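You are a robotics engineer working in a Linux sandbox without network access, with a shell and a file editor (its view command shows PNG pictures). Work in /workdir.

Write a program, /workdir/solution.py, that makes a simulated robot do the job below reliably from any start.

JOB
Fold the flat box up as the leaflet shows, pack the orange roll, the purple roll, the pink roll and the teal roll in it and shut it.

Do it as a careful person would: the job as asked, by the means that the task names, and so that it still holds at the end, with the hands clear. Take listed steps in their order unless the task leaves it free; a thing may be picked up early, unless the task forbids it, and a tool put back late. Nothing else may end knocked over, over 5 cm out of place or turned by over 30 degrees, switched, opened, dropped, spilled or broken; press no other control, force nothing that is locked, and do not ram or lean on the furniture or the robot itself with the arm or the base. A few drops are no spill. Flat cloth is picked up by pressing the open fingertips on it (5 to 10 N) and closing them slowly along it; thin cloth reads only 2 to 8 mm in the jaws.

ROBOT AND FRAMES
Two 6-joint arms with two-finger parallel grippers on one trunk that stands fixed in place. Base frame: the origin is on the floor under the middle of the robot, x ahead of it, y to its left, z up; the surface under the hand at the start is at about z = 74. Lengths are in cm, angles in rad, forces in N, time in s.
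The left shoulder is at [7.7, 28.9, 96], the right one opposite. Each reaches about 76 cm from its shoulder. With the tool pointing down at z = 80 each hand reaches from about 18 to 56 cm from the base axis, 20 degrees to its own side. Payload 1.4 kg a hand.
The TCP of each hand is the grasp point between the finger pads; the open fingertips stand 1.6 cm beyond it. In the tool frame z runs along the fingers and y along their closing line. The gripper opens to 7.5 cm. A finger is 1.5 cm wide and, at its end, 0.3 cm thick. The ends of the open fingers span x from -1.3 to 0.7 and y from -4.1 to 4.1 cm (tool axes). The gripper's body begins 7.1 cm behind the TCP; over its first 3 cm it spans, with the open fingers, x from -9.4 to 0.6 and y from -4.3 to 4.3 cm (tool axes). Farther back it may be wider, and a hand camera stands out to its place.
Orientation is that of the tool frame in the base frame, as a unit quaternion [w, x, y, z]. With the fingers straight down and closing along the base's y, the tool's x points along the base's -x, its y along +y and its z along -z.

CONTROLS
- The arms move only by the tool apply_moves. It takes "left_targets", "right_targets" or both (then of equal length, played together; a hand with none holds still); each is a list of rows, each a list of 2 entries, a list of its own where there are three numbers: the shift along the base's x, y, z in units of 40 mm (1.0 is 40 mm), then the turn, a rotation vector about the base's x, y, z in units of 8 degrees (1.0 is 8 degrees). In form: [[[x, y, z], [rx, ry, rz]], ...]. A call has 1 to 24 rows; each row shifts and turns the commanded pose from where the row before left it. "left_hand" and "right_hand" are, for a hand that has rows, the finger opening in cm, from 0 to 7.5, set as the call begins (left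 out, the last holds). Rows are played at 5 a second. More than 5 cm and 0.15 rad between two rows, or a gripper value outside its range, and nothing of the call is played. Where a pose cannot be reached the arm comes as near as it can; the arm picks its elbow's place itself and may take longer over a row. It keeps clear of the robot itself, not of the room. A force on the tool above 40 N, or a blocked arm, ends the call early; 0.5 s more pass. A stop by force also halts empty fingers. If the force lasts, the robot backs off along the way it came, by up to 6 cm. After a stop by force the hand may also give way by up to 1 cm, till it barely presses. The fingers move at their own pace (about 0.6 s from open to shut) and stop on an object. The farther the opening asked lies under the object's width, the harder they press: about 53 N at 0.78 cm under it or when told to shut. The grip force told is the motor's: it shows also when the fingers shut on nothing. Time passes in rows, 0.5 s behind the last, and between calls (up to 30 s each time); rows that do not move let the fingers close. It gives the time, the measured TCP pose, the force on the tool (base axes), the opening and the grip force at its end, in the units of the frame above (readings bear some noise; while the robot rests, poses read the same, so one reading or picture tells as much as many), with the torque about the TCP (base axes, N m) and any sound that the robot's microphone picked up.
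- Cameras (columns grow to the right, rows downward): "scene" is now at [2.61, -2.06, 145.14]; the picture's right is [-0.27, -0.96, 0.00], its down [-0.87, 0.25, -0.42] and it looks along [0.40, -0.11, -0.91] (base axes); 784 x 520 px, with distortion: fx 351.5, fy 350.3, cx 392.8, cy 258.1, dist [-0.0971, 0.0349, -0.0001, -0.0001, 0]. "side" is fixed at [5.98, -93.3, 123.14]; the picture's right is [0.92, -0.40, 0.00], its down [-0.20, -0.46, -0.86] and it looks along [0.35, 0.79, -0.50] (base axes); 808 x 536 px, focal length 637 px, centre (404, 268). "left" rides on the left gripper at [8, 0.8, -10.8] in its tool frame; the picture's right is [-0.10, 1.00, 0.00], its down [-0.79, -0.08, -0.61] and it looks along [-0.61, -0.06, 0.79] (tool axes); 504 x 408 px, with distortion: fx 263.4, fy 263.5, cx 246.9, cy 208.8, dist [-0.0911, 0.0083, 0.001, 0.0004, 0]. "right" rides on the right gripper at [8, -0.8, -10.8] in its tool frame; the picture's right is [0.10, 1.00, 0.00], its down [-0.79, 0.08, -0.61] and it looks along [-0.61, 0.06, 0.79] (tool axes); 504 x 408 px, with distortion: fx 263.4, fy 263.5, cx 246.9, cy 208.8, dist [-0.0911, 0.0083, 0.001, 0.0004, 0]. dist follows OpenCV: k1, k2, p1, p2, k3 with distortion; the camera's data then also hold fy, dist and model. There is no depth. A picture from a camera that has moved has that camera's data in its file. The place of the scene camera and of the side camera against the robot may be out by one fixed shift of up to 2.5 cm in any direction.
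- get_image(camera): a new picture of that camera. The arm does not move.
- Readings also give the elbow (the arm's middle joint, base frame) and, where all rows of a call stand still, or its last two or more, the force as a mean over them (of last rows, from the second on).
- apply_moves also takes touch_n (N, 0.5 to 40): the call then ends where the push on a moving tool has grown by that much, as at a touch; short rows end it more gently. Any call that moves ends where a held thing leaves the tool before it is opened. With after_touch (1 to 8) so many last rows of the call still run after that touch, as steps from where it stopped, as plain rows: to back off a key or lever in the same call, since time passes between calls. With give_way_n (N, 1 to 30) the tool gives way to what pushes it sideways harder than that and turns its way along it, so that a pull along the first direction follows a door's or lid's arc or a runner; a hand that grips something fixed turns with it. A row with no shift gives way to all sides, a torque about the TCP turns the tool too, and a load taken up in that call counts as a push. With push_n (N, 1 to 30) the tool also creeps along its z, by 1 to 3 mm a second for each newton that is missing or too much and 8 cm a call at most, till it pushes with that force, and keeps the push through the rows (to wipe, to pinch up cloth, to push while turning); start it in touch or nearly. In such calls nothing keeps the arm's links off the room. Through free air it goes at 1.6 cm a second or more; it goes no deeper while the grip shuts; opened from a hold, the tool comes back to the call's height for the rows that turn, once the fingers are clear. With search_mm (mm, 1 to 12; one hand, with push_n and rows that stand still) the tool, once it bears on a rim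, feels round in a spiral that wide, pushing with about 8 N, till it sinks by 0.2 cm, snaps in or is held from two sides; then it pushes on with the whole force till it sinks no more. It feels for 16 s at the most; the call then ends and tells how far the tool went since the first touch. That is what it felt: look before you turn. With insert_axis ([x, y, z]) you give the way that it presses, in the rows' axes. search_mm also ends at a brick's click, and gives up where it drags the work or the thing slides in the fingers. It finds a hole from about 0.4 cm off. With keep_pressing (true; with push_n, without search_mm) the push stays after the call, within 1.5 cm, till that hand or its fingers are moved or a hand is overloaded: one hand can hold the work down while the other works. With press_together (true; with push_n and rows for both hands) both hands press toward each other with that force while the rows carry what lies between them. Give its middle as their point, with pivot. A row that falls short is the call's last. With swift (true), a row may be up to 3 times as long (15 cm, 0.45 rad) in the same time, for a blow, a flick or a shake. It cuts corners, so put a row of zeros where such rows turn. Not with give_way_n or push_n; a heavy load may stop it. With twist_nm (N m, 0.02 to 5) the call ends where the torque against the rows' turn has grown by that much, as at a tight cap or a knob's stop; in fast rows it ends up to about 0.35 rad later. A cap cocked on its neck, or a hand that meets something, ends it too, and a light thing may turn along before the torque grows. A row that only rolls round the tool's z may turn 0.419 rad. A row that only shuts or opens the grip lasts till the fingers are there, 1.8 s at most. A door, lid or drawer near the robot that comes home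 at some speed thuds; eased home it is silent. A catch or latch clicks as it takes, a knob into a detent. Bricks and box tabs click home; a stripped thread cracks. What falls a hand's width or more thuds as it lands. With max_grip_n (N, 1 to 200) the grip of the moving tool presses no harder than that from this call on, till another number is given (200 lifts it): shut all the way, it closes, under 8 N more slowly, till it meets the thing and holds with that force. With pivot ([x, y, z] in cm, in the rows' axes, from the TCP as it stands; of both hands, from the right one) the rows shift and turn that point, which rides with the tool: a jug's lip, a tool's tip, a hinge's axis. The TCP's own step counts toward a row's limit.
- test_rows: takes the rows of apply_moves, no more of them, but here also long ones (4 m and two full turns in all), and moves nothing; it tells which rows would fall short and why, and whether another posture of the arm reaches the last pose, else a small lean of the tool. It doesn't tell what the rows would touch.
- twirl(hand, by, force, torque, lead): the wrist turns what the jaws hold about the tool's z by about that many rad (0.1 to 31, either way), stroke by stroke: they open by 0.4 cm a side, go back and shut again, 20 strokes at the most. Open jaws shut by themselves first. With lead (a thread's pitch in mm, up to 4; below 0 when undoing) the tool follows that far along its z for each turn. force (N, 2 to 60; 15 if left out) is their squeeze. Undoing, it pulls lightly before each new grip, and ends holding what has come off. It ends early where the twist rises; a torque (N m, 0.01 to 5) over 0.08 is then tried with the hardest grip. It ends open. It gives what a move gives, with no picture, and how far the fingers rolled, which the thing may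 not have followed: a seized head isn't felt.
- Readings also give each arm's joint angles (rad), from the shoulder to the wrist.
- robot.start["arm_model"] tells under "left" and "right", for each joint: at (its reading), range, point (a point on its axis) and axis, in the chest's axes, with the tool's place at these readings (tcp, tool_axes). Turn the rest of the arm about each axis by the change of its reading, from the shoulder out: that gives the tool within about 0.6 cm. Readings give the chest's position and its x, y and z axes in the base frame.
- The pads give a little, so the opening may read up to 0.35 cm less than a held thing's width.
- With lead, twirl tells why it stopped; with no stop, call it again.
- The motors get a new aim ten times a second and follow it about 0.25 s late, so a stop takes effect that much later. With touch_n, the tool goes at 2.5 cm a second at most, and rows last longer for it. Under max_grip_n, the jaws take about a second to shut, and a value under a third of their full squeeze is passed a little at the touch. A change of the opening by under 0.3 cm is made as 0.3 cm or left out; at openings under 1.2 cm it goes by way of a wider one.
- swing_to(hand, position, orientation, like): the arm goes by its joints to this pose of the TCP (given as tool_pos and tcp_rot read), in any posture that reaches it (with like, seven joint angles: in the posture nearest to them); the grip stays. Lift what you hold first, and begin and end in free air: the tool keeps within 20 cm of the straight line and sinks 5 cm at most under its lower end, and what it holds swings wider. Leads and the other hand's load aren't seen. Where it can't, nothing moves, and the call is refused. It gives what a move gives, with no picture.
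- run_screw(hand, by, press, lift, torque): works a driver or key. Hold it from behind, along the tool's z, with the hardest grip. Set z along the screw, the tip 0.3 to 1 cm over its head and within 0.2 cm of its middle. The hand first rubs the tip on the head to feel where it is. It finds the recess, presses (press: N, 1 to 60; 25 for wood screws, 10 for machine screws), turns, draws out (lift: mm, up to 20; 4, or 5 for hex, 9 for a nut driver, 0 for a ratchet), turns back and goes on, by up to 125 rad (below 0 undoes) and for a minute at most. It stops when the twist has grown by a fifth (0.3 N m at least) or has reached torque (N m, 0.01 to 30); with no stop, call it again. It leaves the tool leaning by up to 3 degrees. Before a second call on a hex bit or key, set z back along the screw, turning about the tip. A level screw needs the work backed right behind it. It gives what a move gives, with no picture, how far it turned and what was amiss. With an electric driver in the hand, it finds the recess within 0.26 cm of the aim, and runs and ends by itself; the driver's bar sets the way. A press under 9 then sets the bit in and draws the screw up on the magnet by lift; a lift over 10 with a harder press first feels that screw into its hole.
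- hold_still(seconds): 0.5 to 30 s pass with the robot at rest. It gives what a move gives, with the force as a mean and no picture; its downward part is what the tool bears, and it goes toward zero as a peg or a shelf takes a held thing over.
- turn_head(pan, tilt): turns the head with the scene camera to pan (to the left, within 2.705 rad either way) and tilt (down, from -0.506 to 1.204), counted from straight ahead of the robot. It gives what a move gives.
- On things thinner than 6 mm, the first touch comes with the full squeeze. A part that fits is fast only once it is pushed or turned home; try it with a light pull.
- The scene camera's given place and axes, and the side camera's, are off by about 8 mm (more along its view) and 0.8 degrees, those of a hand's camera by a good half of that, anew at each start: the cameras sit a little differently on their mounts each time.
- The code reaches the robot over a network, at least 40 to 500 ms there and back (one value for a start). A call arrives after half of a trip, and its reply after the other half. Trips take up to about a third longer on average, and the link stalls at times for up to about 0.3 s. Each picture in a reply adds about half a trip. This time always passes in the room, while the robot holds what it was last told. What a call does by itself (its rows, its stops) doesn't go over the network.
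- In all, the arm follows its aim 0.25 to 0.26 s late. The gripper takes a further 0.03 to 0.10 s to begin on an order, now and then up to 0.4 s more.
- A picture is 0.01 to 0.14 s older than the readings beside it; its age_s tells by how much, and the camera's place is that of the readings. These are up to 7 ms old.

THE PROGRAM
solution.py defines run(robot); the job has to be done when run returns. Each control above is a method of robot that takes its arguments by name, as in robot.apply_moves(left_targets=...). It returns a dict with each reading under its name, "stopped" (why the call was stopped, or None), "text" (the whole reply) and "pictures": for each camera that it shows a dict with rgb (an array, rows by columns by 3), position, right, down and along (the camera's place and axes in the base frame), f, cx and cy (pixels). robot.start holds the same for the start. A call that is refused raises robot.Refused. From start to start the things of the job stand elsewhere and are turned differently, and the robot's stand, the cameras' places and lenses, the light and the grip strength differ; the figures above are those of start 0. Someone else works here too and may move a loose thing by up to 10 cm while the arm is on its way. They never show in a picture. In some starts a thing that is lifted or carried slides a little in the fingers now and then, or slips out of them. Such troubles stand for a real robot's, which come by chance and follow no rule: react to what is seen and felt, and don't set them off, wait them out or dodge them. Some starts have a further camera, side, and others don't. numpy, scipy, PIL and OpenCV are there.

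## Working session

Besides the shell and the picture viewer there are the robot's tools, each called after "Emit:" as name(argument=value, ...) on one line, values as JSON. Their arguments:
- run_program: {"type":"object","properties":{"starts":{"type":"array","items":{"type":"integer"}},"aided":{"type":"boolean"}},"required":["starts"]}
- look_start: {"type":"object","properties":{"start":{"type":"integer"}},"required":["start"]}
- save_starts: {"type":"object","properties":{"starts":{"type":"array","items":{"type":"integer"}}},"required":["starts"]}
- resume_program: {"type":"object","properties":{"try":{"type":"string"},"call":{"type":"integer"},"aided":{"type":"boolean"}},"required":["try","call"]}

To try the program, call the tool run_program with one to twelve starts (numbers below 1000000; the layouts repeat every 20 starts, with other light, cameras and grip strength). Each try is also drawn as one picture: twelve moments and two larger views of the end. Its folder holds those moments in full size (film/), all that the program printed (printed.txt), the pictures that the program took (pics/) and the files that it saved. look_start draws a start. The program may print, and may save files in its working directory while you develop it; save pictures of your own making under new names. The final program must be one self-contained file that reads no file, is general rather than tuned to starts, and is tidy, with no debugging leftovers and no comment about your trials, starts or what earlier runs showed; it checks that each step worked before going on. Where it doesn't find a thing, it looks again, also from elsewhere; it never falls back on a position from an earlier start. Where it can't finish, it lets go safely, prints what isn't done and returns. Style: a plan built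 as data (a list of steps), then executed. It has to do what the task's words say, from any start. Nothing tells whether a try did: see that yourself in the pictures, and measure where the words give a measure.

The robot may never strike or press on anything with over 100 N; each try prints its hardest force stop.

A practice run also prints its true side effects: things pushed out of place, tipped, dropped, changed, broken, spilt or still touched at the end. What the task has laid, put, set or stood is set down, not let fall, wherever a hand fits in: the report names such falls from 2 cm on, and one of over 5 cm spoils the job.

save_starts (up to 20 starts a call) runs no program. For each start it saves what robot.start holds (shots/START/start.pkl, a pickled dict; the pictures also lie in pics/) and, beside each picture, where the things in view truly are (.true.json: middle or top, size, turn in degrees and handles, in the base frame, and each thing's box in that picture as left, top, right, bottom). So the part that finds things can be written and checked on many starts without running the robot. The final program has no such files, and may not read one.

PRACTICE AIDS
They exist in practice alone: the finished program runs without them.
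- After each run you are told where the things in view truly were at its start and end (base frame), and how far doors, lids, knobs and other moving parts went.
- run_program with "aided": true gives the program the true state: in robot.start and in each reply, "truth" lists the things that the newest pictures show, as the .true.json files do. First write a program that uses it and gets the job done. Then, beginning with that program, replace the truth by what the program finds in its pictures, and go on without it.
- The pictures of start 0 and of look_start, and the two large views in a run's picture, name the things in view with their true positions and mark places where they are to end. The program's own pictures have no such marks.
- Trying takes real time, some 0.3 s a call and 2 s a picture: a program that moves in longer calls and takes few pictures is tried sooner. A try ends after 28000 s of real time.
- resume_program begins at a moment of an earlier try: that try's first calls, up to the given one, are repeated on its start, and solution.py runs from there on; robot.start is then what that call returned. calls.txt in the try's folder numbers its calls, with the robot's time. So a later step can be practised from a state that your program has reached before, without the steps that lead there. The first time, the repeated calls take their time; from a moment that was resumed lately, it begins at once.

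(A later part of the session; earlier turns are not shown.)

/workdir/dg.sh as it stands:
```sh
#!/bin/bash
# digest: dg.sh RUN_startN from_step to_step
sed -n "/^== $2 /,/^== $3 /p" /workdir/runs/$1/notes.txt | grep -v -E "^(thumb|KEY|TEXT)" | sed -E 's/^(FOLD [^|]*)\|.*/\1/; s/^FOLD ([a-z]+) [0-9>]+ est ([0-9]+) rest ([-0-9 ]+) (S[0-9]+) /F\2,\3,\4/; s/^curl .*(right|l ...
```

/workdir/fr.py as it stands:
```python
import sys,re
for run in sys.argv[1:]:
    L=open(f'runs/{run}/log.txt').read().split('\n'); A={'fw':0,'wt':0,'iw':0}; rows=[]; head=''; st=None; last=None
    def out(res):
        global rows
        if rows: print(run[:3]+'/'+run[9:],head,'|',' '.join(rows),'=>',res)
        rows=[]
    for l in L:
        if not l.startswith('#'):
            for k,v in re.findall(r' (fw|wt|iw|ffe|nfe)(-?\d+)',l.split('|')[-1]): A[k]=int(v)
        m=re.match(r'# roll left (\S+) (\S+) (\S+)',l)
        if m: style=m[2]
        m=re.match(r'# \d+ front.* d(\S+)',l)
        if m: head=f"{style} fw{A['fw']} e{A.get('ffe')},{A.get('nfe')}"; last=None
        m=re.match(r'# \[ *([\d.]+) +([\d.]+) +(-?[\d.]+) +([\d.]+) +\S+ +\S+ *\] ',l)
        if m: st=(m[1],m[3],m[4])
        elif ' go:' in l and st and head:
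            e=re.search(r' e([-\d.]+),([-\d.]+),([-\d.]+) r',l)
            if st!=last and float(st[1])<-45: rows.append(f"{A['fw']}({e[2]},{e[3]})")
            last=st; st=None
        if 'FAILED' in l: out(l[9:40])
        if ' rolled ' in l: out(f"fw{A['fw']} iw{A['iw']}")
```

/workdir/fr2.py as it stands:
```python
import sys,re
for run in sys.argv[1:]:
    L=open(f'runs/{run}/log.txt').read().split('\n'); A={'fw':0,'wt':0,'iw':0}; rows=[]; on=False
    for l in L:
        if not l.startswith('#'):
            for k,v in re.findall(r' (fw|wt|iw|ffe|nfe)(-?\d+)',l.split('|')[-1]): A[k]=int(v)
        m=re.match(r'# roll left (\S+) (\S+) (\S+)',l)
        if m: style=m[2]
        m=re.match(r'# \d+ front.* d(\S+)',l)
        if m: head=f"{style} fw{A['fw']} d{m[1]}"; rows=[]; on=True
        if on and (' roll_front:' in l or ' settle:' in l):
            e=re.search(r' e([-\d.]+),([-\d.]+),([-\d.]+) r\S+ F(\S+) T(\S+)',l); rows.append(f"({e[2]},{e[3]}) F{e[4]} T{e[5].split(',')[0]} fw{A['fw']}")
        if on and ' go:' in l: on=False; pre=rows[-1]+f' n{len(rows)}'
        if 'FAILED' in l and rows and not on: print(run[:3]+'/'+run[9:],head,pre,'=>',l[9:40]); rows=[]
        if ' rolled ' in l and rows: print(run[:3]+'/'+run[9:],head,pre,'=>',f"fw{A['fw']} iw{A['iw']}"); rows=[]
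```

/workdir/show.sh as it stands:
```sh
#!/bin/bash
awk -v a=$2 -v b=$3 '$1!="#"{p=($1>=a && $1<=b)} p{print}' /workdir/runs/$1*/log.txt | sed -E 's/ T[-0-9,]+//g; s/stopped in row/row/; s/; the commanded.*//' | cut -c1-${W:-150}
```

```bash
cd /workdir; W=150 ./dg.sh 114_start60 0 7; tail -n 30 runs/114_start60/log.txt | cut -c1-170; ls runs/114_start60/*.jpg | tail -5; echo; W=150 ./dg.sh 114_start70 0 7; grep -E "look" runs/114_start70/log.txt | tail -12 | cut -c1-150
```

```text
== 0 call 0;5 done 31s cpu 5 B31,-25,5 d0.5,0.6,0.0;
== 1 call 5;cal right [-0.1 -1.5 1.5 -0.9 0.4 0.2];17 done 30s cpu 3 B31,-25,5 d0.4,0.1,0.0;
== 2 call 17;cal left [-0.4 -0. 0.8 0.1 0.4 2.9];28 done 29s cpu 4 B31,-25,5 d0.5,0.0,-0.3;
== 3 call 28;32 done 25s cpu 6 B31,-25,5 d0.5,0.0,-0.3;
== 4 call 32;F1,3,S25;F5,5,S20;F22,22,S8;curl -1.5 -20 -1 -20.0 50.0 1.6;STOP 98 4 (right hand): the held thing left the tool;vantage 0.6;115 measured fs72/69 B30,-24,6 d0.1,-0.2,0.2;vantage 0.8;145 measured fs82/80 ffe-4/-3 fbe-4/-14 B30,-24,6 d0.4,-0.3,0.4;vantage 0.8;172 measured fbe-5/-20 B30,-24,6 d0.4,-0.3,0.3;172 done 282s cpu 24 B30,-24,6 d0.4,-0.3,0.3;
== 5 call 172;room 0 1 [ 37.5 -20. -5. ];slide;F5,7,S25;F23,22,S8;curl -3 0 -1 -5.0 50.0 1.5;STOP 251 5 (right hand): the held thing left the tool;vantage 0.8;264 measured ns71/69 B37,-21,-6 d0.6,-0.1,0.5;vantage 0.6;293 measured ns83/80 nfe-5/-4 nbe-5/-24 B38,-21,-8 d0.6,-0.2,0.0;vantage 0.7;320 measured ns86/104 nfe-7/-24 nbe-8/-7 B39,-21,-9 d0.6,0.1,0.2;320 done 284s cpu 29 B39,-21,-9 d0.6,0.1,0.2;
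== 6 call 320;ear far back ear right [ 10.32 -11.95 0. ] [-0.91 0.42 0. ] 1 [-15.07 159.93];brace left [-0. 15.5 0.3] [ 0.6 -0.1 -0.8];FAILED UNSEEN;335 failed B39,-22,-9 d0.7,-0.1,0.2;ear far back ear right [ 10.32 -11.95 0. ] [-0.91 0.42 0. ] 1 [-15.07 159.93];brace left [-0. 15.5 0.3] [ 0.7 0.1 -0.7];FAILED UNSEEN;354 failed B39,-21,-9 d0.5,-0.3,0.1;ear far back ear right [ 10.32 -11.95 0. ] [-0.91 0.42 0. ] 1 [-15.07 159.93];brace left [ 0. 15.5 0.3] [ 0.7 0.1 -0.7];FAILED UNSEEN;374 failed B39,-21,-9 d0.5,-0.3,0.1;ear far back ear right [ 10.32 -11.95 0. ] [-0.91 0.42 0. ] 1 [-15.07 159.93];brace left [-0. 15.5 0.3] [ 0.7 0.1 -0.7];FAILED UNSEEN;394 failed B39,-21,-9 d0.5,-0.2,0.1;ear far back ear right [ 10.32 -11.95 0. ] [-0.91 0.42 0. ] 1 [-15.07 159.93];brace left [-0. 15.5 0.3] [ 0.7 0.1 -0.7];FAILED UNSEEN;414 failed B39,-21,-9 d0.5,-0.2,0.1;ear far back ear right [ 10.32 -11.95 0. ] [-0.91 0.42 0. ] 1 [-15.07 159.93];brace left [-0. 15.5 0.3] [ 0.7 0.1 -0.7];FAILED UNSEEN;434 failed B39,-21,-9 d0.5,-0.2,0.1;ear far back ear right [ 10.32 -11.95 0. ] [-0.91 0.42 0. ] 1 [-15.07 159.93];brace left [ 0. 15.5 0.3] [ 0.7 0.1 -0.7];FAILED UNSEEN;454 failed B39,-21,-9 d0.5,-0.3,0.1;454 done 396s cpu 101 B39,-21,-9 d0.5,-0.3,0.1;
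436 rise:866 L5 e0.3,0.0,0.4 r-1,-1,1 F-1,0,-2 T-4,-7,-2 o1.3g0 | 
437 travel:931 R24 e7.1,2.5,-3.9 r0,13,45 F3,-1,1 T7,3,4 o7.4g0 d9/0.85/0.60 | 
438 travel:931 R13 e0.0,-0.2,-0.1 r0,0,0 F2,-2,1 T6,3,9 o7.4g0 | 
439 travel:931 L24 e3.2,-1.2,-0.7 r-1,-2,2 F2,0,1 T0,-6,4 o7.4g0 | 
440 travel:931 L4 e0.4,0.1,0.6 r0,-1,0 F2,0,1 T3,-2,10 o7.4g0 | 
441 find_things:2292 | 
# look scene 344/397 0.2,-0.1,0.0 0.0,0.0,0.0 [1399, 1399]
# ear far back ear right [ 10.32 -11.95   0.  ] [-0.91  0.42  0.  ] 1 [-15.07 159.93]
# brace left [ 0.  15.5  0.3] [ 0.7  0.1 -0.7]
443 travel:931 L24 e0.8,3.8,1.6 r4,4,-2 F-3,3,1 T6,5,-2 o0.0g41 | 
444 travel:931 L4 e-0.4,0.1,0.0 r0,0,0 F-2,3,1 T3,8,-4 o0.0g40 | 
445 land:846 L10 e-0.2,0.0,0.3 r0,0,0 F0,0,2 T6,3,0 o0.0g41 | 
446 land:852 L2 e-0.2,0.0,0.3 r0,0,0 F1,-1,2 T3,7,0 o0.0g40 | 
447 land:852 L2 e-0.1,0.0,0.4 r0,0,0 F1,1,2 T5,4,-1 o0.0g41 | 
448 land:852 L2 e-0.1,-0.2,0.6 r-1,-1,0 F-1,1,2 T1,2,-7 o0.0g41 | 
449 land:852 L2 e0.1,-0.4,0.9 r-1,-1,0 F-1,1,2 T5,7,-7 o0.0g41 | 
450 brace:1424 L3 e-0.1,-0.2,0.1 r-1,0,0 F2,-3,2 T3,-10,0 o0.0g41 | 
451 brace:1424 L3 e-0.2,-0.2,0.1 r-1,0,0 F1,-2,5 T-1,-12,4 o0.0g41 d6/0.21/0.13 | 
452 travel:931 R24 e-6.3,-12.7,8.9 r-10,2,-55 F-4,2,-1 T-5,2,-6 o5.5g0 d17/0.99/0.74 | 
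453 travel:931 R11 e-0.1,0.2,-0.2 r0,1,0 F-5,1,0 T-5,-4,-6 o5.5g0 | 
# look right 85/214 -0.1,-0.3,0.0 0.1,-0.1,-0.5 [361, 352]
# FAILED the box is not seen where it should be
# 454 failed B39,-21,-9 d0.5,-0.3,0.1
# 454 done 396s cpu 101 B39,-21,-9 d0.5,-0.3,0.1
455 let_go:1437 L5 e-0.2,0.0,0.2 r0,0,0 F2,-3,-1 T1,2,-1 o0.0g41 | 
456 rise:866 L5 e0.3,-0.3,0.4 r-1,-1,0 F0,1,-2 T-9,2,0 o1.3g0 | 
457 travel:931 R24 e7.1,2.4,-3.9 r0,13,46 F3,-2,2 T7,-1,3 o7.4g0 d9/0.85/0.60 | 
458 travel:931 R13 e0.1,-0.1,0.0 r0,0,0 F2,0,2 T5,2,4 o7.4g0 | 
459 travel:931 L24 e3.2,-1.3,-0.5 r-1,-2,3 F1,0,2 T-1,-5,6 o7.4g0 | 
460 travel:931 L4 e0.4,0.2,0.7 r0,-1,0 F3,0,2 T2,-7,4 o7.4g0 | 
runs/114_start60/fit_0414.jpg
runs/114_start60/fit_0422.jpg
runs/114_start60/fit_0434.jpg
runs/114_start60/fit_0442.jpg
runs/114_start60/fit_0454.jpg


== 0 call 0;5 done 21s cpu 5 B32,-17,13 d2.5,1.3,0.8;
== 1 call 5;cal right [ 0.1 -1.5 1.5 -2.7 -1.7 2.7];17 done 39s cpu 4 B32,-17,13 d-0.2,0.4,0.5;
== 2 call 17;cal left [ 1.7 -0.1 1.9 2.6 -1.9 -5.1];28 done 26s cpu 4 B32,-17,13 d0.2,0.2,-0.4;
== 3 call 28;32 done 8s cpu 4 B32,-17,13 d0.2,0.2,-0.2;
== 4 call 32;F1,3,S25;F9,8,S20;F22,23,S8;curl 1.5 20 1 -15.0 55.0 1.5;STOP 109 3 (right hand): the held thing left the tool;vantage 0.6;124 measured fs74/73 fbe-1/-4 B32,-18,14 d-0.4,-0.1,-0.5;vantage 0.7;153 measured fs81/79 fbe-1/0 B30,-18,15 d-0.4,0.1,0.0;vantage 0.7;181 measured B30,-18,15 d-0.3,0.1,-0.5;181 done 287s cpu 23 B30,-18,15 d-0.3,0.1,-0.5;
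== 5 call 181;room 0 1 [ 37.5 -18. -5. ];slide;F5,8,S25;F22,24,S8;curl -3 0 1 -10.0 45.0 1.5;STOP 258 4 (right hand): the held thing left the tool;STOP 262 4 (right hand): the held thing left the tool;vantage 0.9;FAILED UNSEEN;273 failed ns12/73 B42,-18,-9 d4.8,0.0,-6.2;FAILED UNSEEN;281 failed B42,-18,-9 d0.2,0.0,-0.6;FAILED UNSEEN;289 failed B42,-18,-9 d0.3,0.1,-0.6;FAILED UNSEEN;297 failed B42,-18,-9 d0.3,0.0,-0.6;FAILED UNSEEN;305 failed B42,-18,-9 d0.2,0.0,-0.6;FAILED UNSEEN;313 failed B42,-18,-9 d0.2,0.1,-0.6;FAILED UNSEEN;321 failed B42,-18,-9 d0.3,0.1,-0.7;321 done 444s cpu 97 B42,-18,-9 d0.3,0.1,-0.7;
# look scene 313/470 -0.5,-1.1,0.0 0.0,0.1,1.6 [1353, 1346, 1197, 1345]
# look right 45/133 1.9,-1.3,0.0 0.0,0.1,-4.5 [775, 789]
# look scene 319/470 -1.0,-1.3,0.0 0.0,0.1,2.0 [1352, 1341, 1349, 1341]
# look right 48/132 1.8,-1.3,0.0 0.0,0.1,-4.5 [780, 794]
# look scene 316/472 -1.0,-1.3,0.0 0.0,0.1,2.0 [1352, 1344, 1352, 1345]
# look right 45/128 1.9,-1.4,0.0 0.1,0.1,-4.7 [752, 766]
# look scene 315/473 -0.1,0.0,0.0 0.0,0.1,0.0 [1349, 1341, 1349, 1341]
# look right 44/132 1.9,-1.4,0.0 0.0,0.1,-4.4 [788, 799]
# look scene 318/472 0.0,0.1,0.0 0.0,0.1,0.0 [1347, 1338, 1348, 1340]
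# look right 47/130 1.9,-1.4,0.0 0.0,0.1,-4.5 [772, 784]
# look scene 318/470 -1.0,-1.2,0.0 -0.1,0.1,2.0 [1350, 1342, 1350, 1342]
# look right 48/129 1.9,-1.4,0.0 0.0,0.1,-4.6 [767, 779]
```

```bash
cd /workdir && cat mont.py | head -20; python3 - <<'EOF'
import cv2,numpy as np
fs=['runs/114_start60/fit_0293.jpg','runs/114_start60/fit_0320.jpg','runs/114_start60/fit_0454.jpg','runs/114_start70/fit_0273.jpg']
ims=[cv2.imread(f) for f in fs]; print([i.shape for i in ims])
cv2.imwrite('/tmp/m.png',np.vstack([np.hstack(ims[:2]),np.hstack(ims[2:])]))
EOF
W=150 ./show.sh 114_start70 243 273; grep -B1 -A1 look runs/114_start60/log.txt | grep look | sed -n 20,36p | cut -c1-120
```

```text
import cv2,numpy as np,glob,sys
# usage: mont.py glob [cols] [crop x0,y0,x1,y1|-] [scale] [idx list]
fs=sorted(glob.glob(sys.argv[1])); cols=int(sys.argv[2]) if len(sys.argv)>2 else 4
if len(sys.argv)>5: fs=eval('fs'+sys.argv[5]) if sys.argv[5][0]=='[' else [fs[int(i)] for i in sys.argv[5].split(',')]
ims=[]
for f in fs:
    im=cv2.imread(f)
    if len(sys.argv)>3 and sys.argv[3]!='-':
        x0,y0,x1,y1=map(int,sys.argv[3].split(','));im=im[y0:y1,x0:x1]
    s=float(sys.argv[4]) if len(sys.argv)>4 else 1
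    im=cv2.resize(im,None,fx=s,fy=s,interpolation=cv2.INTER_CUBIC if s>=1 else cv2.INTER_AREA)
    cv2.putText(im,f.split('/')[-1][:-4],(3,14),0,.5,(0,255,255),1);ims.append(im)
H=max(i.shape[0] for i in ims);W=max(i.shape[1] for i in ims)
ims=[cv2.copyMakeBorder(i,0,H-i.shape[0],0,W-i.shape[1],0) for i in ims]
ims+=[ims[0]*0]*(-len(ims)%cols)
cv2.imwrite('v/m.png',np.vstack([np.hstack(ims[k:k+cols]) for k in range(0,len(ims),cols)]))
[(530, 655, 3), (530, 655, 3), (530, 655, 3), (530, 655, 3)]
243 bear:1105 R1 e0.0,0.2,0.3 r0,0,0 F-6,0,26 o6.3g7 | ns27
244 bear:1105 R1 e0.1,0.3,0.4 r0,0,0 F-5,1,28 o6.2g4 | ns34
245 bear:1105 R1 e-0.1,0.2,0.5 r1,1,0 F-5,1,28 o6.0g5 | ns41
246 bear:1105 R1 e-0.2,0.2,0.5 r1,1,0 F-5,0,27 o5.9g5 d6/0.16/0.24 | ns48
247 bear:1105 R1 e-0.2,0.2,0.7 r0,1,0 F-4,0,28 o5.7g5 d7/0.21/0.29 | ns55
248 bear:1105 R3 e0.2,0.5,0.2 r2,0,0 F2,2,13 o6.2g0 | ns24
249 bear:1105 R3 e0.0,0.3,0.2 r1,0,-1 F2,2,3 o6.3g0 | 
250 rise:866 R5 e0.4,0.1,-0.2 r1,-1,0 F0,-1,-2 o6.3g0 | 
# FOLD ns 5>50 est 22 rest 24 S8 | -1:8 o6.5 g5 F4,19 c-4 | 3:16 o6.4 g5 F6,25 | 7:23 o6.3 g5 F6,27 | 11:27 o6.3 g7 F6,26 | 15:34 o6.2 g4 F5,28 | 19:4
# curl ['near side'] right -3 0 1 -10.0 45.0 1.5
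251 travel:931 R15 e0.1,-0.1,-0.1 r0,0,0 F3,1,0 o6.0g0 | 
# look right 144/151 -0.2,0.0,0.0 -0.1,0.1,0.7 [683]
253 take_edge:1306 R6 e-0.1,-0.1,0.0 r0,0,0 F-1,1,1 o4.2g0 | 
254 land:846 R5 e-0.2,0.1,-0.1 r0,0,0 F-1,2,3 o4.2g0 | 
255 land:852 R2 e-0.1,0.1,0.0 r0,0,0 F0,1,1 o4.2g0 | 
256 land:852 R2 e-0.1,0.1,0.0 r0,0,0 F0,2,1 o4.2g0 | 
257 land:852 R2 e-0.1,0.0,0.1 r0,0,0 F0,1,6 o4.2g0 | 
# STOP 258 row 4 (right hand): the held thing left the tool
258 take_edge:1316 R5 e-0.1,0.6,0.0 r2,1,0 F-1,0,1 o1.6g0 |  B38.1,-17.9,-4.0
259 take_edge:1316 R3 e-0.5,0.1,-0.3 r0,2,0 F-1,-2,1 o1.6g0 | ns20
260 take_edge:1316 R4 e-0.7,0.0,-0.4 r0,2,0 F-1,1,1 o0.4g54 | ns34 B37.8,-18.0,-3.0
261 take_edge:1316 R4 e-0.8,0.0,-0.4 r0,2,0 F-2,-1,0 o0.3g54 | ns42 B38.5,-18.0,-3.0
# STOP 262 row 4 (right hand): the held thing left the tool
262 steer:1332 R4 e0.1,0.4,-0.6 r1,0,0 F-3,-1,-1 o0.0g40 | ns22 B43.3,-17.6,-11.0
263 steer:1332 R1 e0.1,0.4,-0.6 r1,0,0 F-1,-1,-2 o0.0g40 | 
264 steer:1332 R4 e1.3,0.8,-1.2 r2,-3,0 F-2,0,2 o0.0g40 | ns15
265 steer:1332 R6 e0.5,0.8,-1.1 r2,-2,0 F-5,0,5 o0.0g40 | ns0
266 steer:1332 R4 e-0.3,-0.2,0.0 r0,1,1 F3,1,0 o0.0g41 | ns12 B42.2,-17.9,-9.0
267 steer:1332 R4 e-0.5,-0.2,0.0 r0,2,0 F2,1,-1 o0.0g40 | 
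268 steer:1332 R5 e-0.4,-0.3,-0.3 r0,1,0 F1,0,-2 o0.0g40 | 
269 curl:1370 R4 e-0.1,-0.1,0.0 r0,0,0 F2,1,-2 o3.0g0 | 
270 curl:1371 R5 e0.4,0.2,0.0 r1,0,0 F0,-1,-2 o4.0g0 | 
# vantage 0.9
271 travel:931 R24 e-1.0,-0.4,0.0 r2,-5,13 F-3,0,0 o7.4g0 | 
272 travel:931 R5 e0.0,0.1,0.0 r0,0,0 F-4,0,0 o7.4g0 | 
# look right 65/176 -3.3,-0.9,-0.1 0.1,0.1,1.6 [494, 542]
# FAILED the box is not seen where it should be
# 273 failed ns12/73 B42,-18,-9 d4.8,0.0,-6.2
# look right 217/265 0.8,0.4,0.1 -0.1,0.2,0.4 [1103]
# look right 86/86 -0.5,0.4,-0.1 0.3,0.1,-0.4 [518]
# look right 88/88 0.2,0.3,-0.1 0.2,0.0,-0.9 [521]
# look right 168/187 0.2,-0.4,0.0 -0.3,0.1,-0.4 [817]
# look right 187/198 -0.5,-0.2,0.0 -0.2,0.2,1.5 [812]
# look right 153/197 -0.5,0.3,0.0 -0.1,0.2,1.0 [745, 738]
# look right 189/204 0.9,0.3,0.0 -0.3,0.0,0.5 [885]
# look right 119/119 -0.3,-0.1,0.0 0.0,0.1,-0.2 [743]
# look right 154/156 -0.7,0.2,0.0 0.0,0.0,1.7 [852]
# look right 115/116 -0.3,-0.1,0.0 0.0,0.1,-0.3 [728]
# look right 126/198 -0.3,0.4,0.0 -0.1,0.1,1.5 [690, 677]
# look right 80/206 -0.3,-0.1,0.0 0.0,-0.1,-0.3 [377, 368]
# look scene 346/397 0.2,0.0,0.0 0.1,0.1,-0.1 [1400, 1400]
# look right 87/219 -0.2,-0.2,0.0 0.1,-0.1,-0.5 [380, 372]
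# look scene 351/397 0.2,-0.1,0.0 0.1,0.1,0.0 [1398, 1398]
# look right 91/218 -0.1,-0.3,0.0 0.1,-0.1,-0.5 [373, 365]
# look scene 350/397 0.2,0.0,0.0 0.0,0.1,0.0 [1403, 1403]
```

View /tmp/m.png

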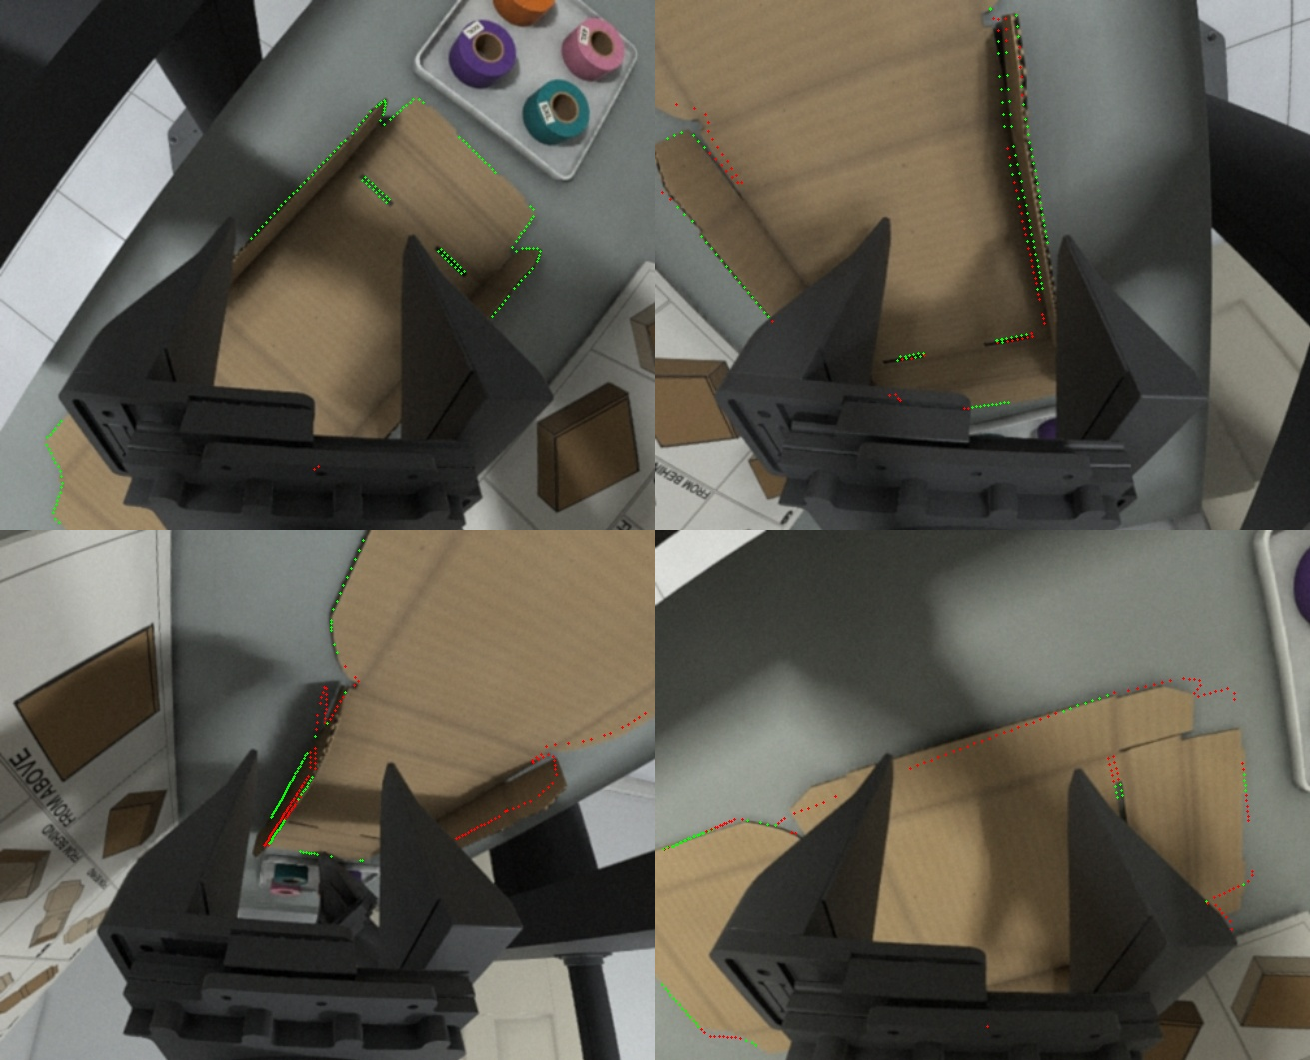

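```bash
cd /workdir && W=110 ./dg.sh 114_start65 10 12 | cut -c1-2200; python3 fr.py 114_start65 | cut -c1-200; echo; python3 fr2.py $(ls runs | grep -E '^114_') | cut -c1-130
```

```text
== 10 call 477;F10,8 -1,S13;F12,16 -1,S8;F14,25 1,S10;F16,29 1,S6;room 0.65 1 [ 37.5 -14. -15. ];slide;raise left -1.5 -20 1 30 1.3;brace right [ 0. -6. 0.3] [ 0.3 0.7 -0.7];brace right [ 3. -0.2 0.3] [ 0.2 0.5 -0.8];roll left -1.5 -10 1;brace right [-0. -4. 0.3] [ 0.4 0.3 -0.9];671 front fs68/81 fw18/23 wt63/57 iw1/63 B38,-16,-13 d0.3,-1.1,-1.1;671 done 632s cpu 106 B38,-16,-13 d0.3,-1.1,-1.1;
== 11 call 671;roll left -1.5 -10 1;673 front B38,-16,-13 d0.2,-1.3,-1.1;STOP 688 2 (left hand): the held thing left the tool;STOP 697 2 (left hand): the arm was blocked;STOP 702 2 (left hand): the arm was blocked;747 rolled fs86/89 ns86/89 ffe87/89 nbe81/91 fw74/52 wt13/35 iw72/4 B38,-15,-13 d-0.1,-1.0,-0.9;FAILED the tabs do not go into their slots;747 failed B38,-15,-13 d-0.1,-1.0,-0.9;roll left 0 -10 1;brace right [-0. -2. 0.3] [ 0.1 0.8 -0.5];761 front ffe82/89 fw49/34 wt13/57 iw72/30 B38,-15,-13 d0.7,0.4,-0.9;STOP 796 2 (left hand): the held thing left the tool;STOP 810 2 (left hand): the held thing left the tool;831 rolled fw52/52 wt26/57 iw72/40 B38,-16,-14 d0.0,-0.7,-1.2;FAILED the tabs do not go into their slots;831 failed B38,-16,-14 d0.0,-0.7,-1.2;roll left 0 -20 1;brace right [ 0. -2. 0.3] [ 0.1 0.8 -0.5];847 front fw52/49 iw72/44 B38,-16,-14 d0.3,-0.7,-1.6;STOP 872 2 (left hand): the held thing left the tool;STOP 885 2 (right hand): the force on the tool passed its limit at 40 N (the readings are from after the;892 rolled fw52/52 iw72/40 B39,-17,-14 d-0.1,-0.8,-1.1;FAILED the tabs do not go into their slots;892 failed B39,-17,-14 d-0.1,-0.8,-1.1;roll left 0 -20 1;brace right [ 0. -2.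 0.3] [ 0.1 0.8 -0.5];907 front fw52/48 iw72/44 B39,-17,-14 d0.4,-0.6,-1.2;STOP 934 2 (left hand): the held thing left the tool;953 rolled fw52/52 iw72/40 B39,-17,-14 d0.0,-0.8,-0.7;FAILED the tabs do not go into their slots;953 failed B39,-17,-14 d0.0,-0.8,-0.7;roll left 0 -20 1;brace right [-0. -2. 0.3] [ 0.1 0.8 -0.5];969 front fw52/48 iw72/45 B39,-17,-15 d0.2,-0.6,-1.9;1011 rolled fw52/52 iw72/40 B38,-17,-14 d-0.1,-0.8,-0.8;FAILED the tabs do not go into their slots;1011 failed B38,-17,-14 d-0.1,-0.8,-0.8;roll left 0 -20 1;brace right [-0. -2. 0.3] [ 0.1 0.8 -0.5];1027 front fw52/48 iw72/44 B38,-17,-15 d0.3,-0.7,-2.2;STOP 1052 2 (left hand): the held thing left the tool;STOP 1065 2 (right hand): the force on the tool passed its limit at 40 N (the readings are from after the;1072 rolled fw52/52 iw72/40 B38,-18,-15 d0.0,-0.8,-1.6;FAILED the tabs do not go into their slots;1072 failed B38,-18,-15 d0.0,-0.8,-1.6;roll left 0 -20 1;brace right [ 0. -2. 0.3] [ 0.1 0.8 -0.5
114/65 -10 fw18 e50,88 | 38(-0.3,0.0) 45(0.0,-0.4) 58(0.3,-0.5) 56(0.1,-0.7) 60(0.0,-0.7) 47(0.4,-1.0) 30(0.6,-1.2) 39(0.3,-0.8) => fw74 iw72
114/65 -10 fw49 e82,88 | 56(0.1,-0.2) 79(0.0,-0.6) 91(0.6,-0.4) 91(0.6,-0.5) 91(0.6,-0.1) 91(0.6,-0.3) 91(0.6,0.2) 91(0.6,-0.1) => fw53 iw72
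114/65 -20 fw53 e83,88 | 50(0.2,-0.4) 67(-0.2,-0.1) 91(-0.3,0.3) 91(-0.2,0.0) 91(-0.3,0.3) 91(-0.3,0.0) 91(-0.2,0.4) 91(-0.2,0.6) => fw53 iw72
114/65 -20 fw53 e83,88 | 53(0.1,-0.3) 69(-0.1,-0.2) 91(-0.2,0.3) 91(0.0,0.0) 91(-0.1,0.2) 91(0.0,0.2) 91(0.0,0.6) 91(0.0,0.4) => fw53 iw72
114/65 -20 fw53 e83,88 | 52(0.3,-0.5) 69(-0.2,0.0) 91(-0.3,0.2) 91(-0.1,0.1) 91(-0.2,0.1) 91(-0.1,0.1) 91(-0.1,0.3) 91(-0.1,0.5) => fw53 iw72
114/65 -20 fw53 e83,88 | 50(0.4,-0.5) 69(-0.2,0.0) 91(-0.3,0.4) 91(-0.2,0.0) 91(-0.2,0.3) 89(-0.2,0.0) 91(-0.2,0.3) 91(-0.2,0.5) => fw53 iw72
114/65 -20 fw53 e83,88 | 51(0.2,-0.2) 67(-0.1,-0.1) 91(-0.3,0.3) 91(-0.1,0.0) 91(-0.1,0.3) 91(-0.1,0.1) 91(0.0,0.5) 91(-0.1,0.6) => fw53 iw72

114/61 -20 fw23 d0.9,0.9,2.1 (0.0,0.0) F-2,1,-2 T-5 fw23 n1 => fw90 iw98
114/62 -20 fw31 d1.3,0.5,0.7 (-0.5,-0.2) F-2,2,2 T8 fw31 n3 => fw89 iw99
114/63 -30 fw19 d0.3,0.4,0.3 (0.1,-0.2) F-2,3,1 T-1 fw19 n3 => fw89 iw99
114/65 -10 fw18 d0.2,-1.3,-1.1 (0.0,-0.1) F-2,1,-2 T-3 fw18 n1 => fw74 iw72
114/65 -10 fw49 d0.7,0.4,-0.9 (0.1,-0.2) F3,-1,-3 T-1 fw49 n3 => fw53 iw72
114/65 -20 fw53 d0.3,-0.7,-1.6 (0.0,0.1) F0,0,-1 T-4 fw50 n1 => fw53 iw72
114/65 -20 fw53 d0.4,-0.6,-1.2 (0.0,0.0) F3,-1,-2 T1 fw53 n2 => fw53 iw72
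114/65 -20 fw53 d0.2,-0.6,-1.9 (0.1,-0.1) F-1,-1,-2 T-2 fw52 n1 => fw53 iw72
114/65 -20 fw53 d0.3,-0.7,-2.2 (0.0,0.1) F-2,0,-2 T-1 fw50 n1 => fw53 iw72
114/65 -20 fw53 d0.3,-0.6,-1.9 (0.0,0.0) F4,-1,-3 T1 fw51 n2 => fw53 iw72
114/68 -30 fw18 d1.4,0.4,0.6 (-0.1,0.1) F0,1,-1 T-4 fw18 n1 => fw89 iw98
114/72 -30 fw32 d0.1,0.5,-1.1 (0.0,0.2) F-1,1,2 T-1 fw32 n3 => fw89 iw99
114/74 -30 fw23 d0.4,1.0,1.0 (0.0,-0.1) F0,1,2 T2 fw23 n3 => fw90 iw98
114/75 -30 fw31 d0.7,1.2,2.6 (-0.1,0.2) F-3,1,1 T-2 fw31 n2 => fw89 iw98
114/76 -30 fw17 d0.3,-0.2,0.2 (0.0,0.0) F3,0,-2 T-4 fw17 n2 => fw89 iw99
114/77 -20 fw21 d-0.6,0.1,0.4 (0.1,0.0) F0,0,-2 T-5 fw21 n1 => fw90 iw99
```

```bash
cd /workdir && for s in 72 74; do n=$(grep -n "FAILED the fingers missed the [a-z]* roll" runs/114_start$s/log.txt | head -1 | cut -d: -f1); sed -n "$((n-14)),$((n+9))p" runs/114_start$s/log.txt | cut -c1-130; echo; done
```

```text
1146 rise:866 R5 e0.3,0.5,0.4 r0,-1,0 F1,0,-2 T0,-4,-4 o6.4g0 | 
1147 carry:1871 R2 e0.0,0.5,0.5 r0,0,0 F-1,0,-2 T2,-5,0 o6.4g0 | 
# look right 155/247 0.0,0.1,-0.1 0.0,0.1,-0.1 [869, 858]
# 1148 done 69s cpu 6 B40,-12,-3 d0.3,-0.2,-0.1
# == 16 pack the purple roll call 1148
# pack purple right -7 45 90
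1149 travel:931 R17 e-0.3,0.1,0.3 r-1,1,-1 F0,-1,1 T-1,2,0 o7.4g0 | 
1151 lower:860 R6 e-0.1,0.6,0.2 r0,0,0 F4,5,-2 T1,7,-2 o7.4g0 | 
1152 lower:860 R3 e-0.2,0.4,0.4 r-1,0,0 F2,2,0 T-4,7,0 o7.4g0 | 
1153 lower:860 R3 e-0.2,0.4,0.5 r0,0,0 F0,0,2 T0,2,0 o7.4g0 | 
1154 lower:860 R3 e-0.3,0.4,0.5 r0,0,0 F0,1,2 T-1,3,-2 o7.4g0 | 
1155 lower:860 R3 e-0.3,0.4,0.4 r0,0,0 F0,1,2 T-6,4,-2 o7.4g0 | 
1156 lower:860 R3 e-0.4,0.4,0.5 r0,0,0 F-1,1,2 T-1,6,-2 o7.4g0 | 
1157 carry:1854 R7 e-0.5,0.0,0.2 r-1,0,0 F-3,-2,3 T4,-4,-5 o2.6g17 | 
# FAILED the fingers missed the purple roll
# 1157 failed B40,-12,-3 d0.3,-0.2,-0.1
1158 clear_hands:2267 R5 e-0.3,0.3,0.2 r0,0,0 F1,1,0 T0,4,2 o3.5g0 | 
1159 clear_hands:2270 R4 e0.3,0.4,0.4 r0,0,-1 F0,-1,-2 T5,1,4 o3.5g0 | 
1160 rise:866 R5 e0.3,0.3,0.3 r0,0,-1 F0,-1,-2 T6,-3,2 o3.5g0 | 
1161 travel:931 R24 e18.8,17.7,-3.0 r17,2,6 F3,-1,3 T2,6,-5 o7.4g0 d26/0.32/0.74 | 
1162 travel:931 R18 e0.0,0.5,0.7 r0,0,0 F2,-1,2 T2,5,-7 o7.4g0 | 
1163 travel:931 L3 e0.0,-0.2,0.0 r0,0,0 F1,0,1 T-2,2,8 o7.4g0 | 
1164 find_things:2292 | 
# look scene 269/274 0.0,-0.7,-0.2 0.2,0.2,0.7 [1125, 540, 532, 575, 572, 439, 491, 511, 495, 1125, 540, 532, 628, 622, 506, 498, 

# 1162 done 47s cpu 4 B40,-11,-1 d0.3,1.2,1.2
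# == 18 pack the teal roll call 1162
# pack teal right -21 45 135
1163 travel:931 L24 e0.2,0.0,0.6 r1,-1,0 F2,0,1 T1,-3,-6 o7.5g0 | 
1164 travel:931 L1 e0.2,0.0,0.6 r1,-1,0 F2,0,1 T0,-6,-8 o7.5g0 | 
1165 travel:931 R24 e9.4,-30.5,11.6 r5,1,-5 F-3,0,-1 T2,0,9 o7.4g0 d35/0.13/0.77 | 
1166 travel:931 R19 e-0.2,0.0,0.0 r-1,1,1 F-3,-6,-1 T5,2,5 o7.4g0 | 
1168 lower:860 R4 e0.2,0.5,-0.2 r0,1,1 F3,5,0 T-2,8,-3 o7.4g0 | 
1169 lower:860 R3 e0.4,0.6,-0.1 r0,0,1 F3,6,-1 T0,6,-2 o7.4g0 | 
1170 lower:860 R3 e0.3,0.4,-0.3 r0,0,1 F4,5,-1 T-1,8,1 o7.4g0 | 
1171 lower:860 R3 e0.1,0.1,0.0 r0,1,1 F-2,-1,1 T6,-2,-4 o7.4g0 | 
1172 lower:860 R3 e0.6,0.7,0.7 r0,0,1 F-3,-5,2 T5,4,1 o7.4g0 | 
1173 lower:860 R4 e0.3,0.3,0.3 r0,1,1 F1,2,4 T-12,13,-6 o7.4g0 | 
1174 carry:1854 R7 e0.6,0.6,0.1 r0,0,1 F0,0,5 T11,0,-1 o2.2g16 | 
# FAILED the fingers missed the teal roll
# 1174 failed B40,-11,-1 d0.3,1.2,1.2
1175 clear_hands:2267 R5 e0.6,0.7,0.2 r1,0,1 F0,0,0 T-5,0,-3 o3.5g0 | 
1176 clear_hands:2270 R4 e0.7,0.1,0.0 r-1,0,0 F1,-1,-1 T0,-2,2 o3.5g0 | 
1177 rise:866 R5 e0.6,-0.2,-0.3 r0,0,0 F0,-1,-3 T1,0,2 o3.5g0 | 
1178 travel:931 R24 e20.5,18.0,-4.3 r13,4,5 F4,0,0 T-2,3,-5 o7.4g0 d27/0.29/0.81 | 
1179 travel:931 R20 e0.6,0.0,0.2 r-1,0,0 F2,-1,1 T4,-1,-7 o7.4g0 | 
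1180 travel:931 L3 e-0.2,0.0,0.3 r0,0,0 F1,1,0 T-4,-5,-1 o7.5g0 | 
1181 find_things:2292 | 
# look scene 267/274 0.2,-0.6,-0.1 0.0,0.2,0.4 [999, 435, 428, 446, 544, 462, 453, 438, 431, 999, 267, 260, 493, 533, 389, 381, 24
```

```bash
cd /workdir && grep -E " (fs|ffe)-?[0-9]+" runs/114_start65/log.txt | awk '$1!="#" && $1>330 && $1<760' | sed -E 's/ e[-0-9.,]+ r[-0-9,]+ F[-0-9,]+ T[-0-9,]+//' | cut -c1-90 | head -60; grep -E "^ear far front" -A3 runs/114_start65/notes.txt | cut -c1-150; cd runs/114_start65; ls fit_06[3-9]*; cd ../..; python3 mont.py 'runs/114_start65/fit_06[3-9]*.jpg' 3 - 0.8
```

```text
388 fold_ear:1496 R5 o0.2g51 | fs90
389 fold_ear:1502 R8 o0.2g51 | fs89 fbe42 B38.0,-17.6,-13.0
390 fold_ear:1502 R8 o0.2g51 | fs90 fbe92 bw-1 B38.1,-17.6,-12.0,0.2
394 fold_ear:1502 R2 o0.2g51 | fs91 fbe162 B38.4,-17.5,-11.0,0.2
395 fold_ear:1506 R14 o0.2g51 | fs89 fbe89 fw1 B37.9,-17.5,-13.0,0.2
396 fold_ear:1507 R4 o3.0g0 | fs85 fbe88 fw0
415 fold_ear:1496 R9 o0.2g51 | fs91 ffe18 B38.8,-17.2,-10.0
416 fold_ear:1502 R9 o0.2g52 | fs92 ffe67 fw-2 iw1 B38.6,-17.2,-11.0
417 fold_ear:1502 R8 o0.3g52 | ffe95 fw-4 B41.0,-17.3,0.0,0.4
418 fold_ear:1506 R13 o0.2g51 | ffe57 fw-2 B39.5,-17.7,-5.0,0.2
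419 fold_ear:1507 R4 o3.0g0 | fs85 ffe51
526 bear:1105 R2 o5.2g7 d9/0.26/0.17 | ffe50 wt34
634 bend:1604 L5 o0.2g51 | ffe53 wt100
635 bend:1604 L5 o0.2g51 | ffe63 wt112 iw8
638 bend:1604 L11 o0.2g51 | ffe50 fw2 wt71 iw3
647 brace:1424 R3 o0.0g11 | fs84 fw12 wt62 bw1
648 brace:1424 R2 o0.0g11 d8/0.28/0.13 | fs82 fw14 wt60 B38.2,-15.3,-13.0
649 brace:1424 R1 o0.0g11 d8/0.28/0.14 | fs80 fw16 wt59
651 bend:1604 L5 o0.2g51 | fs75 ffe53 fw23 wt62 iw-1
652 bend:1604 L5 o0.2g51 | fs68 ffe61 fw39 wt55 iw-2
653 bend:1604 L5 o0.2g51 | ffe71 fw53 wt50
654 bend:1604 L9 o0.2g51 | ffe50 fw14 wt63 iw1
682 go:1683 L5 o7.4g1 | fs65 ffe58 fw38
683 go:1683 L3 o7.5g2 | ffe64 fw45
684 go:1683 L3 o7.5g2 | ffe73 fw58 wt60
685 go:1683 L3 o6.7g1 | fs68 fw56
686 go:1683 L2 o5.8g2 | ffe75 fw60 B38.3,-15.5,-13.0
687 go:1683 L2 o5.0g8 | fs70 ffe69 fw47 wt77 iw2
689 recover:819 R3 o0.0g29 | fs71 ffe68
693 go:1683 L2 o5.0g8 | ffe69 fw46 wt77
695 go:1683 L2 o4.4g16 | fs75 fw30 wt94 iw7
697 go:1683 L2 o4.4g14 d8/0.24/0.13 | fs76 ffe68 wt96 B38.3,-15.8,-13.0
702 go:1683 L2 o4.4g15 d9/0.29/0.17 | fs78 ffe67
706 go:1683 L4 o4.4g48 | fs79 ffe74 fw39 iw8
707 go:1683 L5 o4.4g48 | ffe92 fw51
708 go:1683 L4 o4.4g49 | fs82 ffe108 nfe92 fw62
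709 go:1683 L4 o4.3g48 | fs86 ns88 ffe121 nfe104 fw71 iw9
710 go:1683 L4 o4.3g47 | fs93 ns90 ffe131 nfe94 fw78 wt91 iw16 B38.5,-15.7,-13.0,0.3
714 go:1683 L2 o3.4g45 | ffe117 fw83 wt-4 iw120
717 go:1683 L2 o3.4g46 | ffe116
718 go:1683 L2 o3.4g46 | ffe115
720 go:1683 L2 o3.4g44 d7/0.16/0.09 | ffe114 iw120
725 go:1683 L2 o3.4g44 | ffe113
730 go:1683 L6 o3.4g22 | ffe112 wt-2 iw119
737 roll_front:1735 L4 o3.6g25 | ffe111 fw86
739 rise:866 L6 o3.6g25 | fs86 ffe88 nfe88 fw76 wt10 iw111 bw11 B38.7,-14.9,-13.0,1.7
752 travel:931 R24 o0.0g8 | fs85 ffe82 fw49
ear far front ear right [10.32 12.35  0.  ] [-1.  0.  0.] -1 [ 19.78 152.78]
brace left [-6.  15.5  0.3] [ 0.7 -0.2 -0.7]
420 done 54s cpu 6 ffe50/63 B40,-18,-5 d1.3,-1.2,5.6
== 8 fold the near front ear in call 420
fit_0671.jpg
fit_0673.jpg
```

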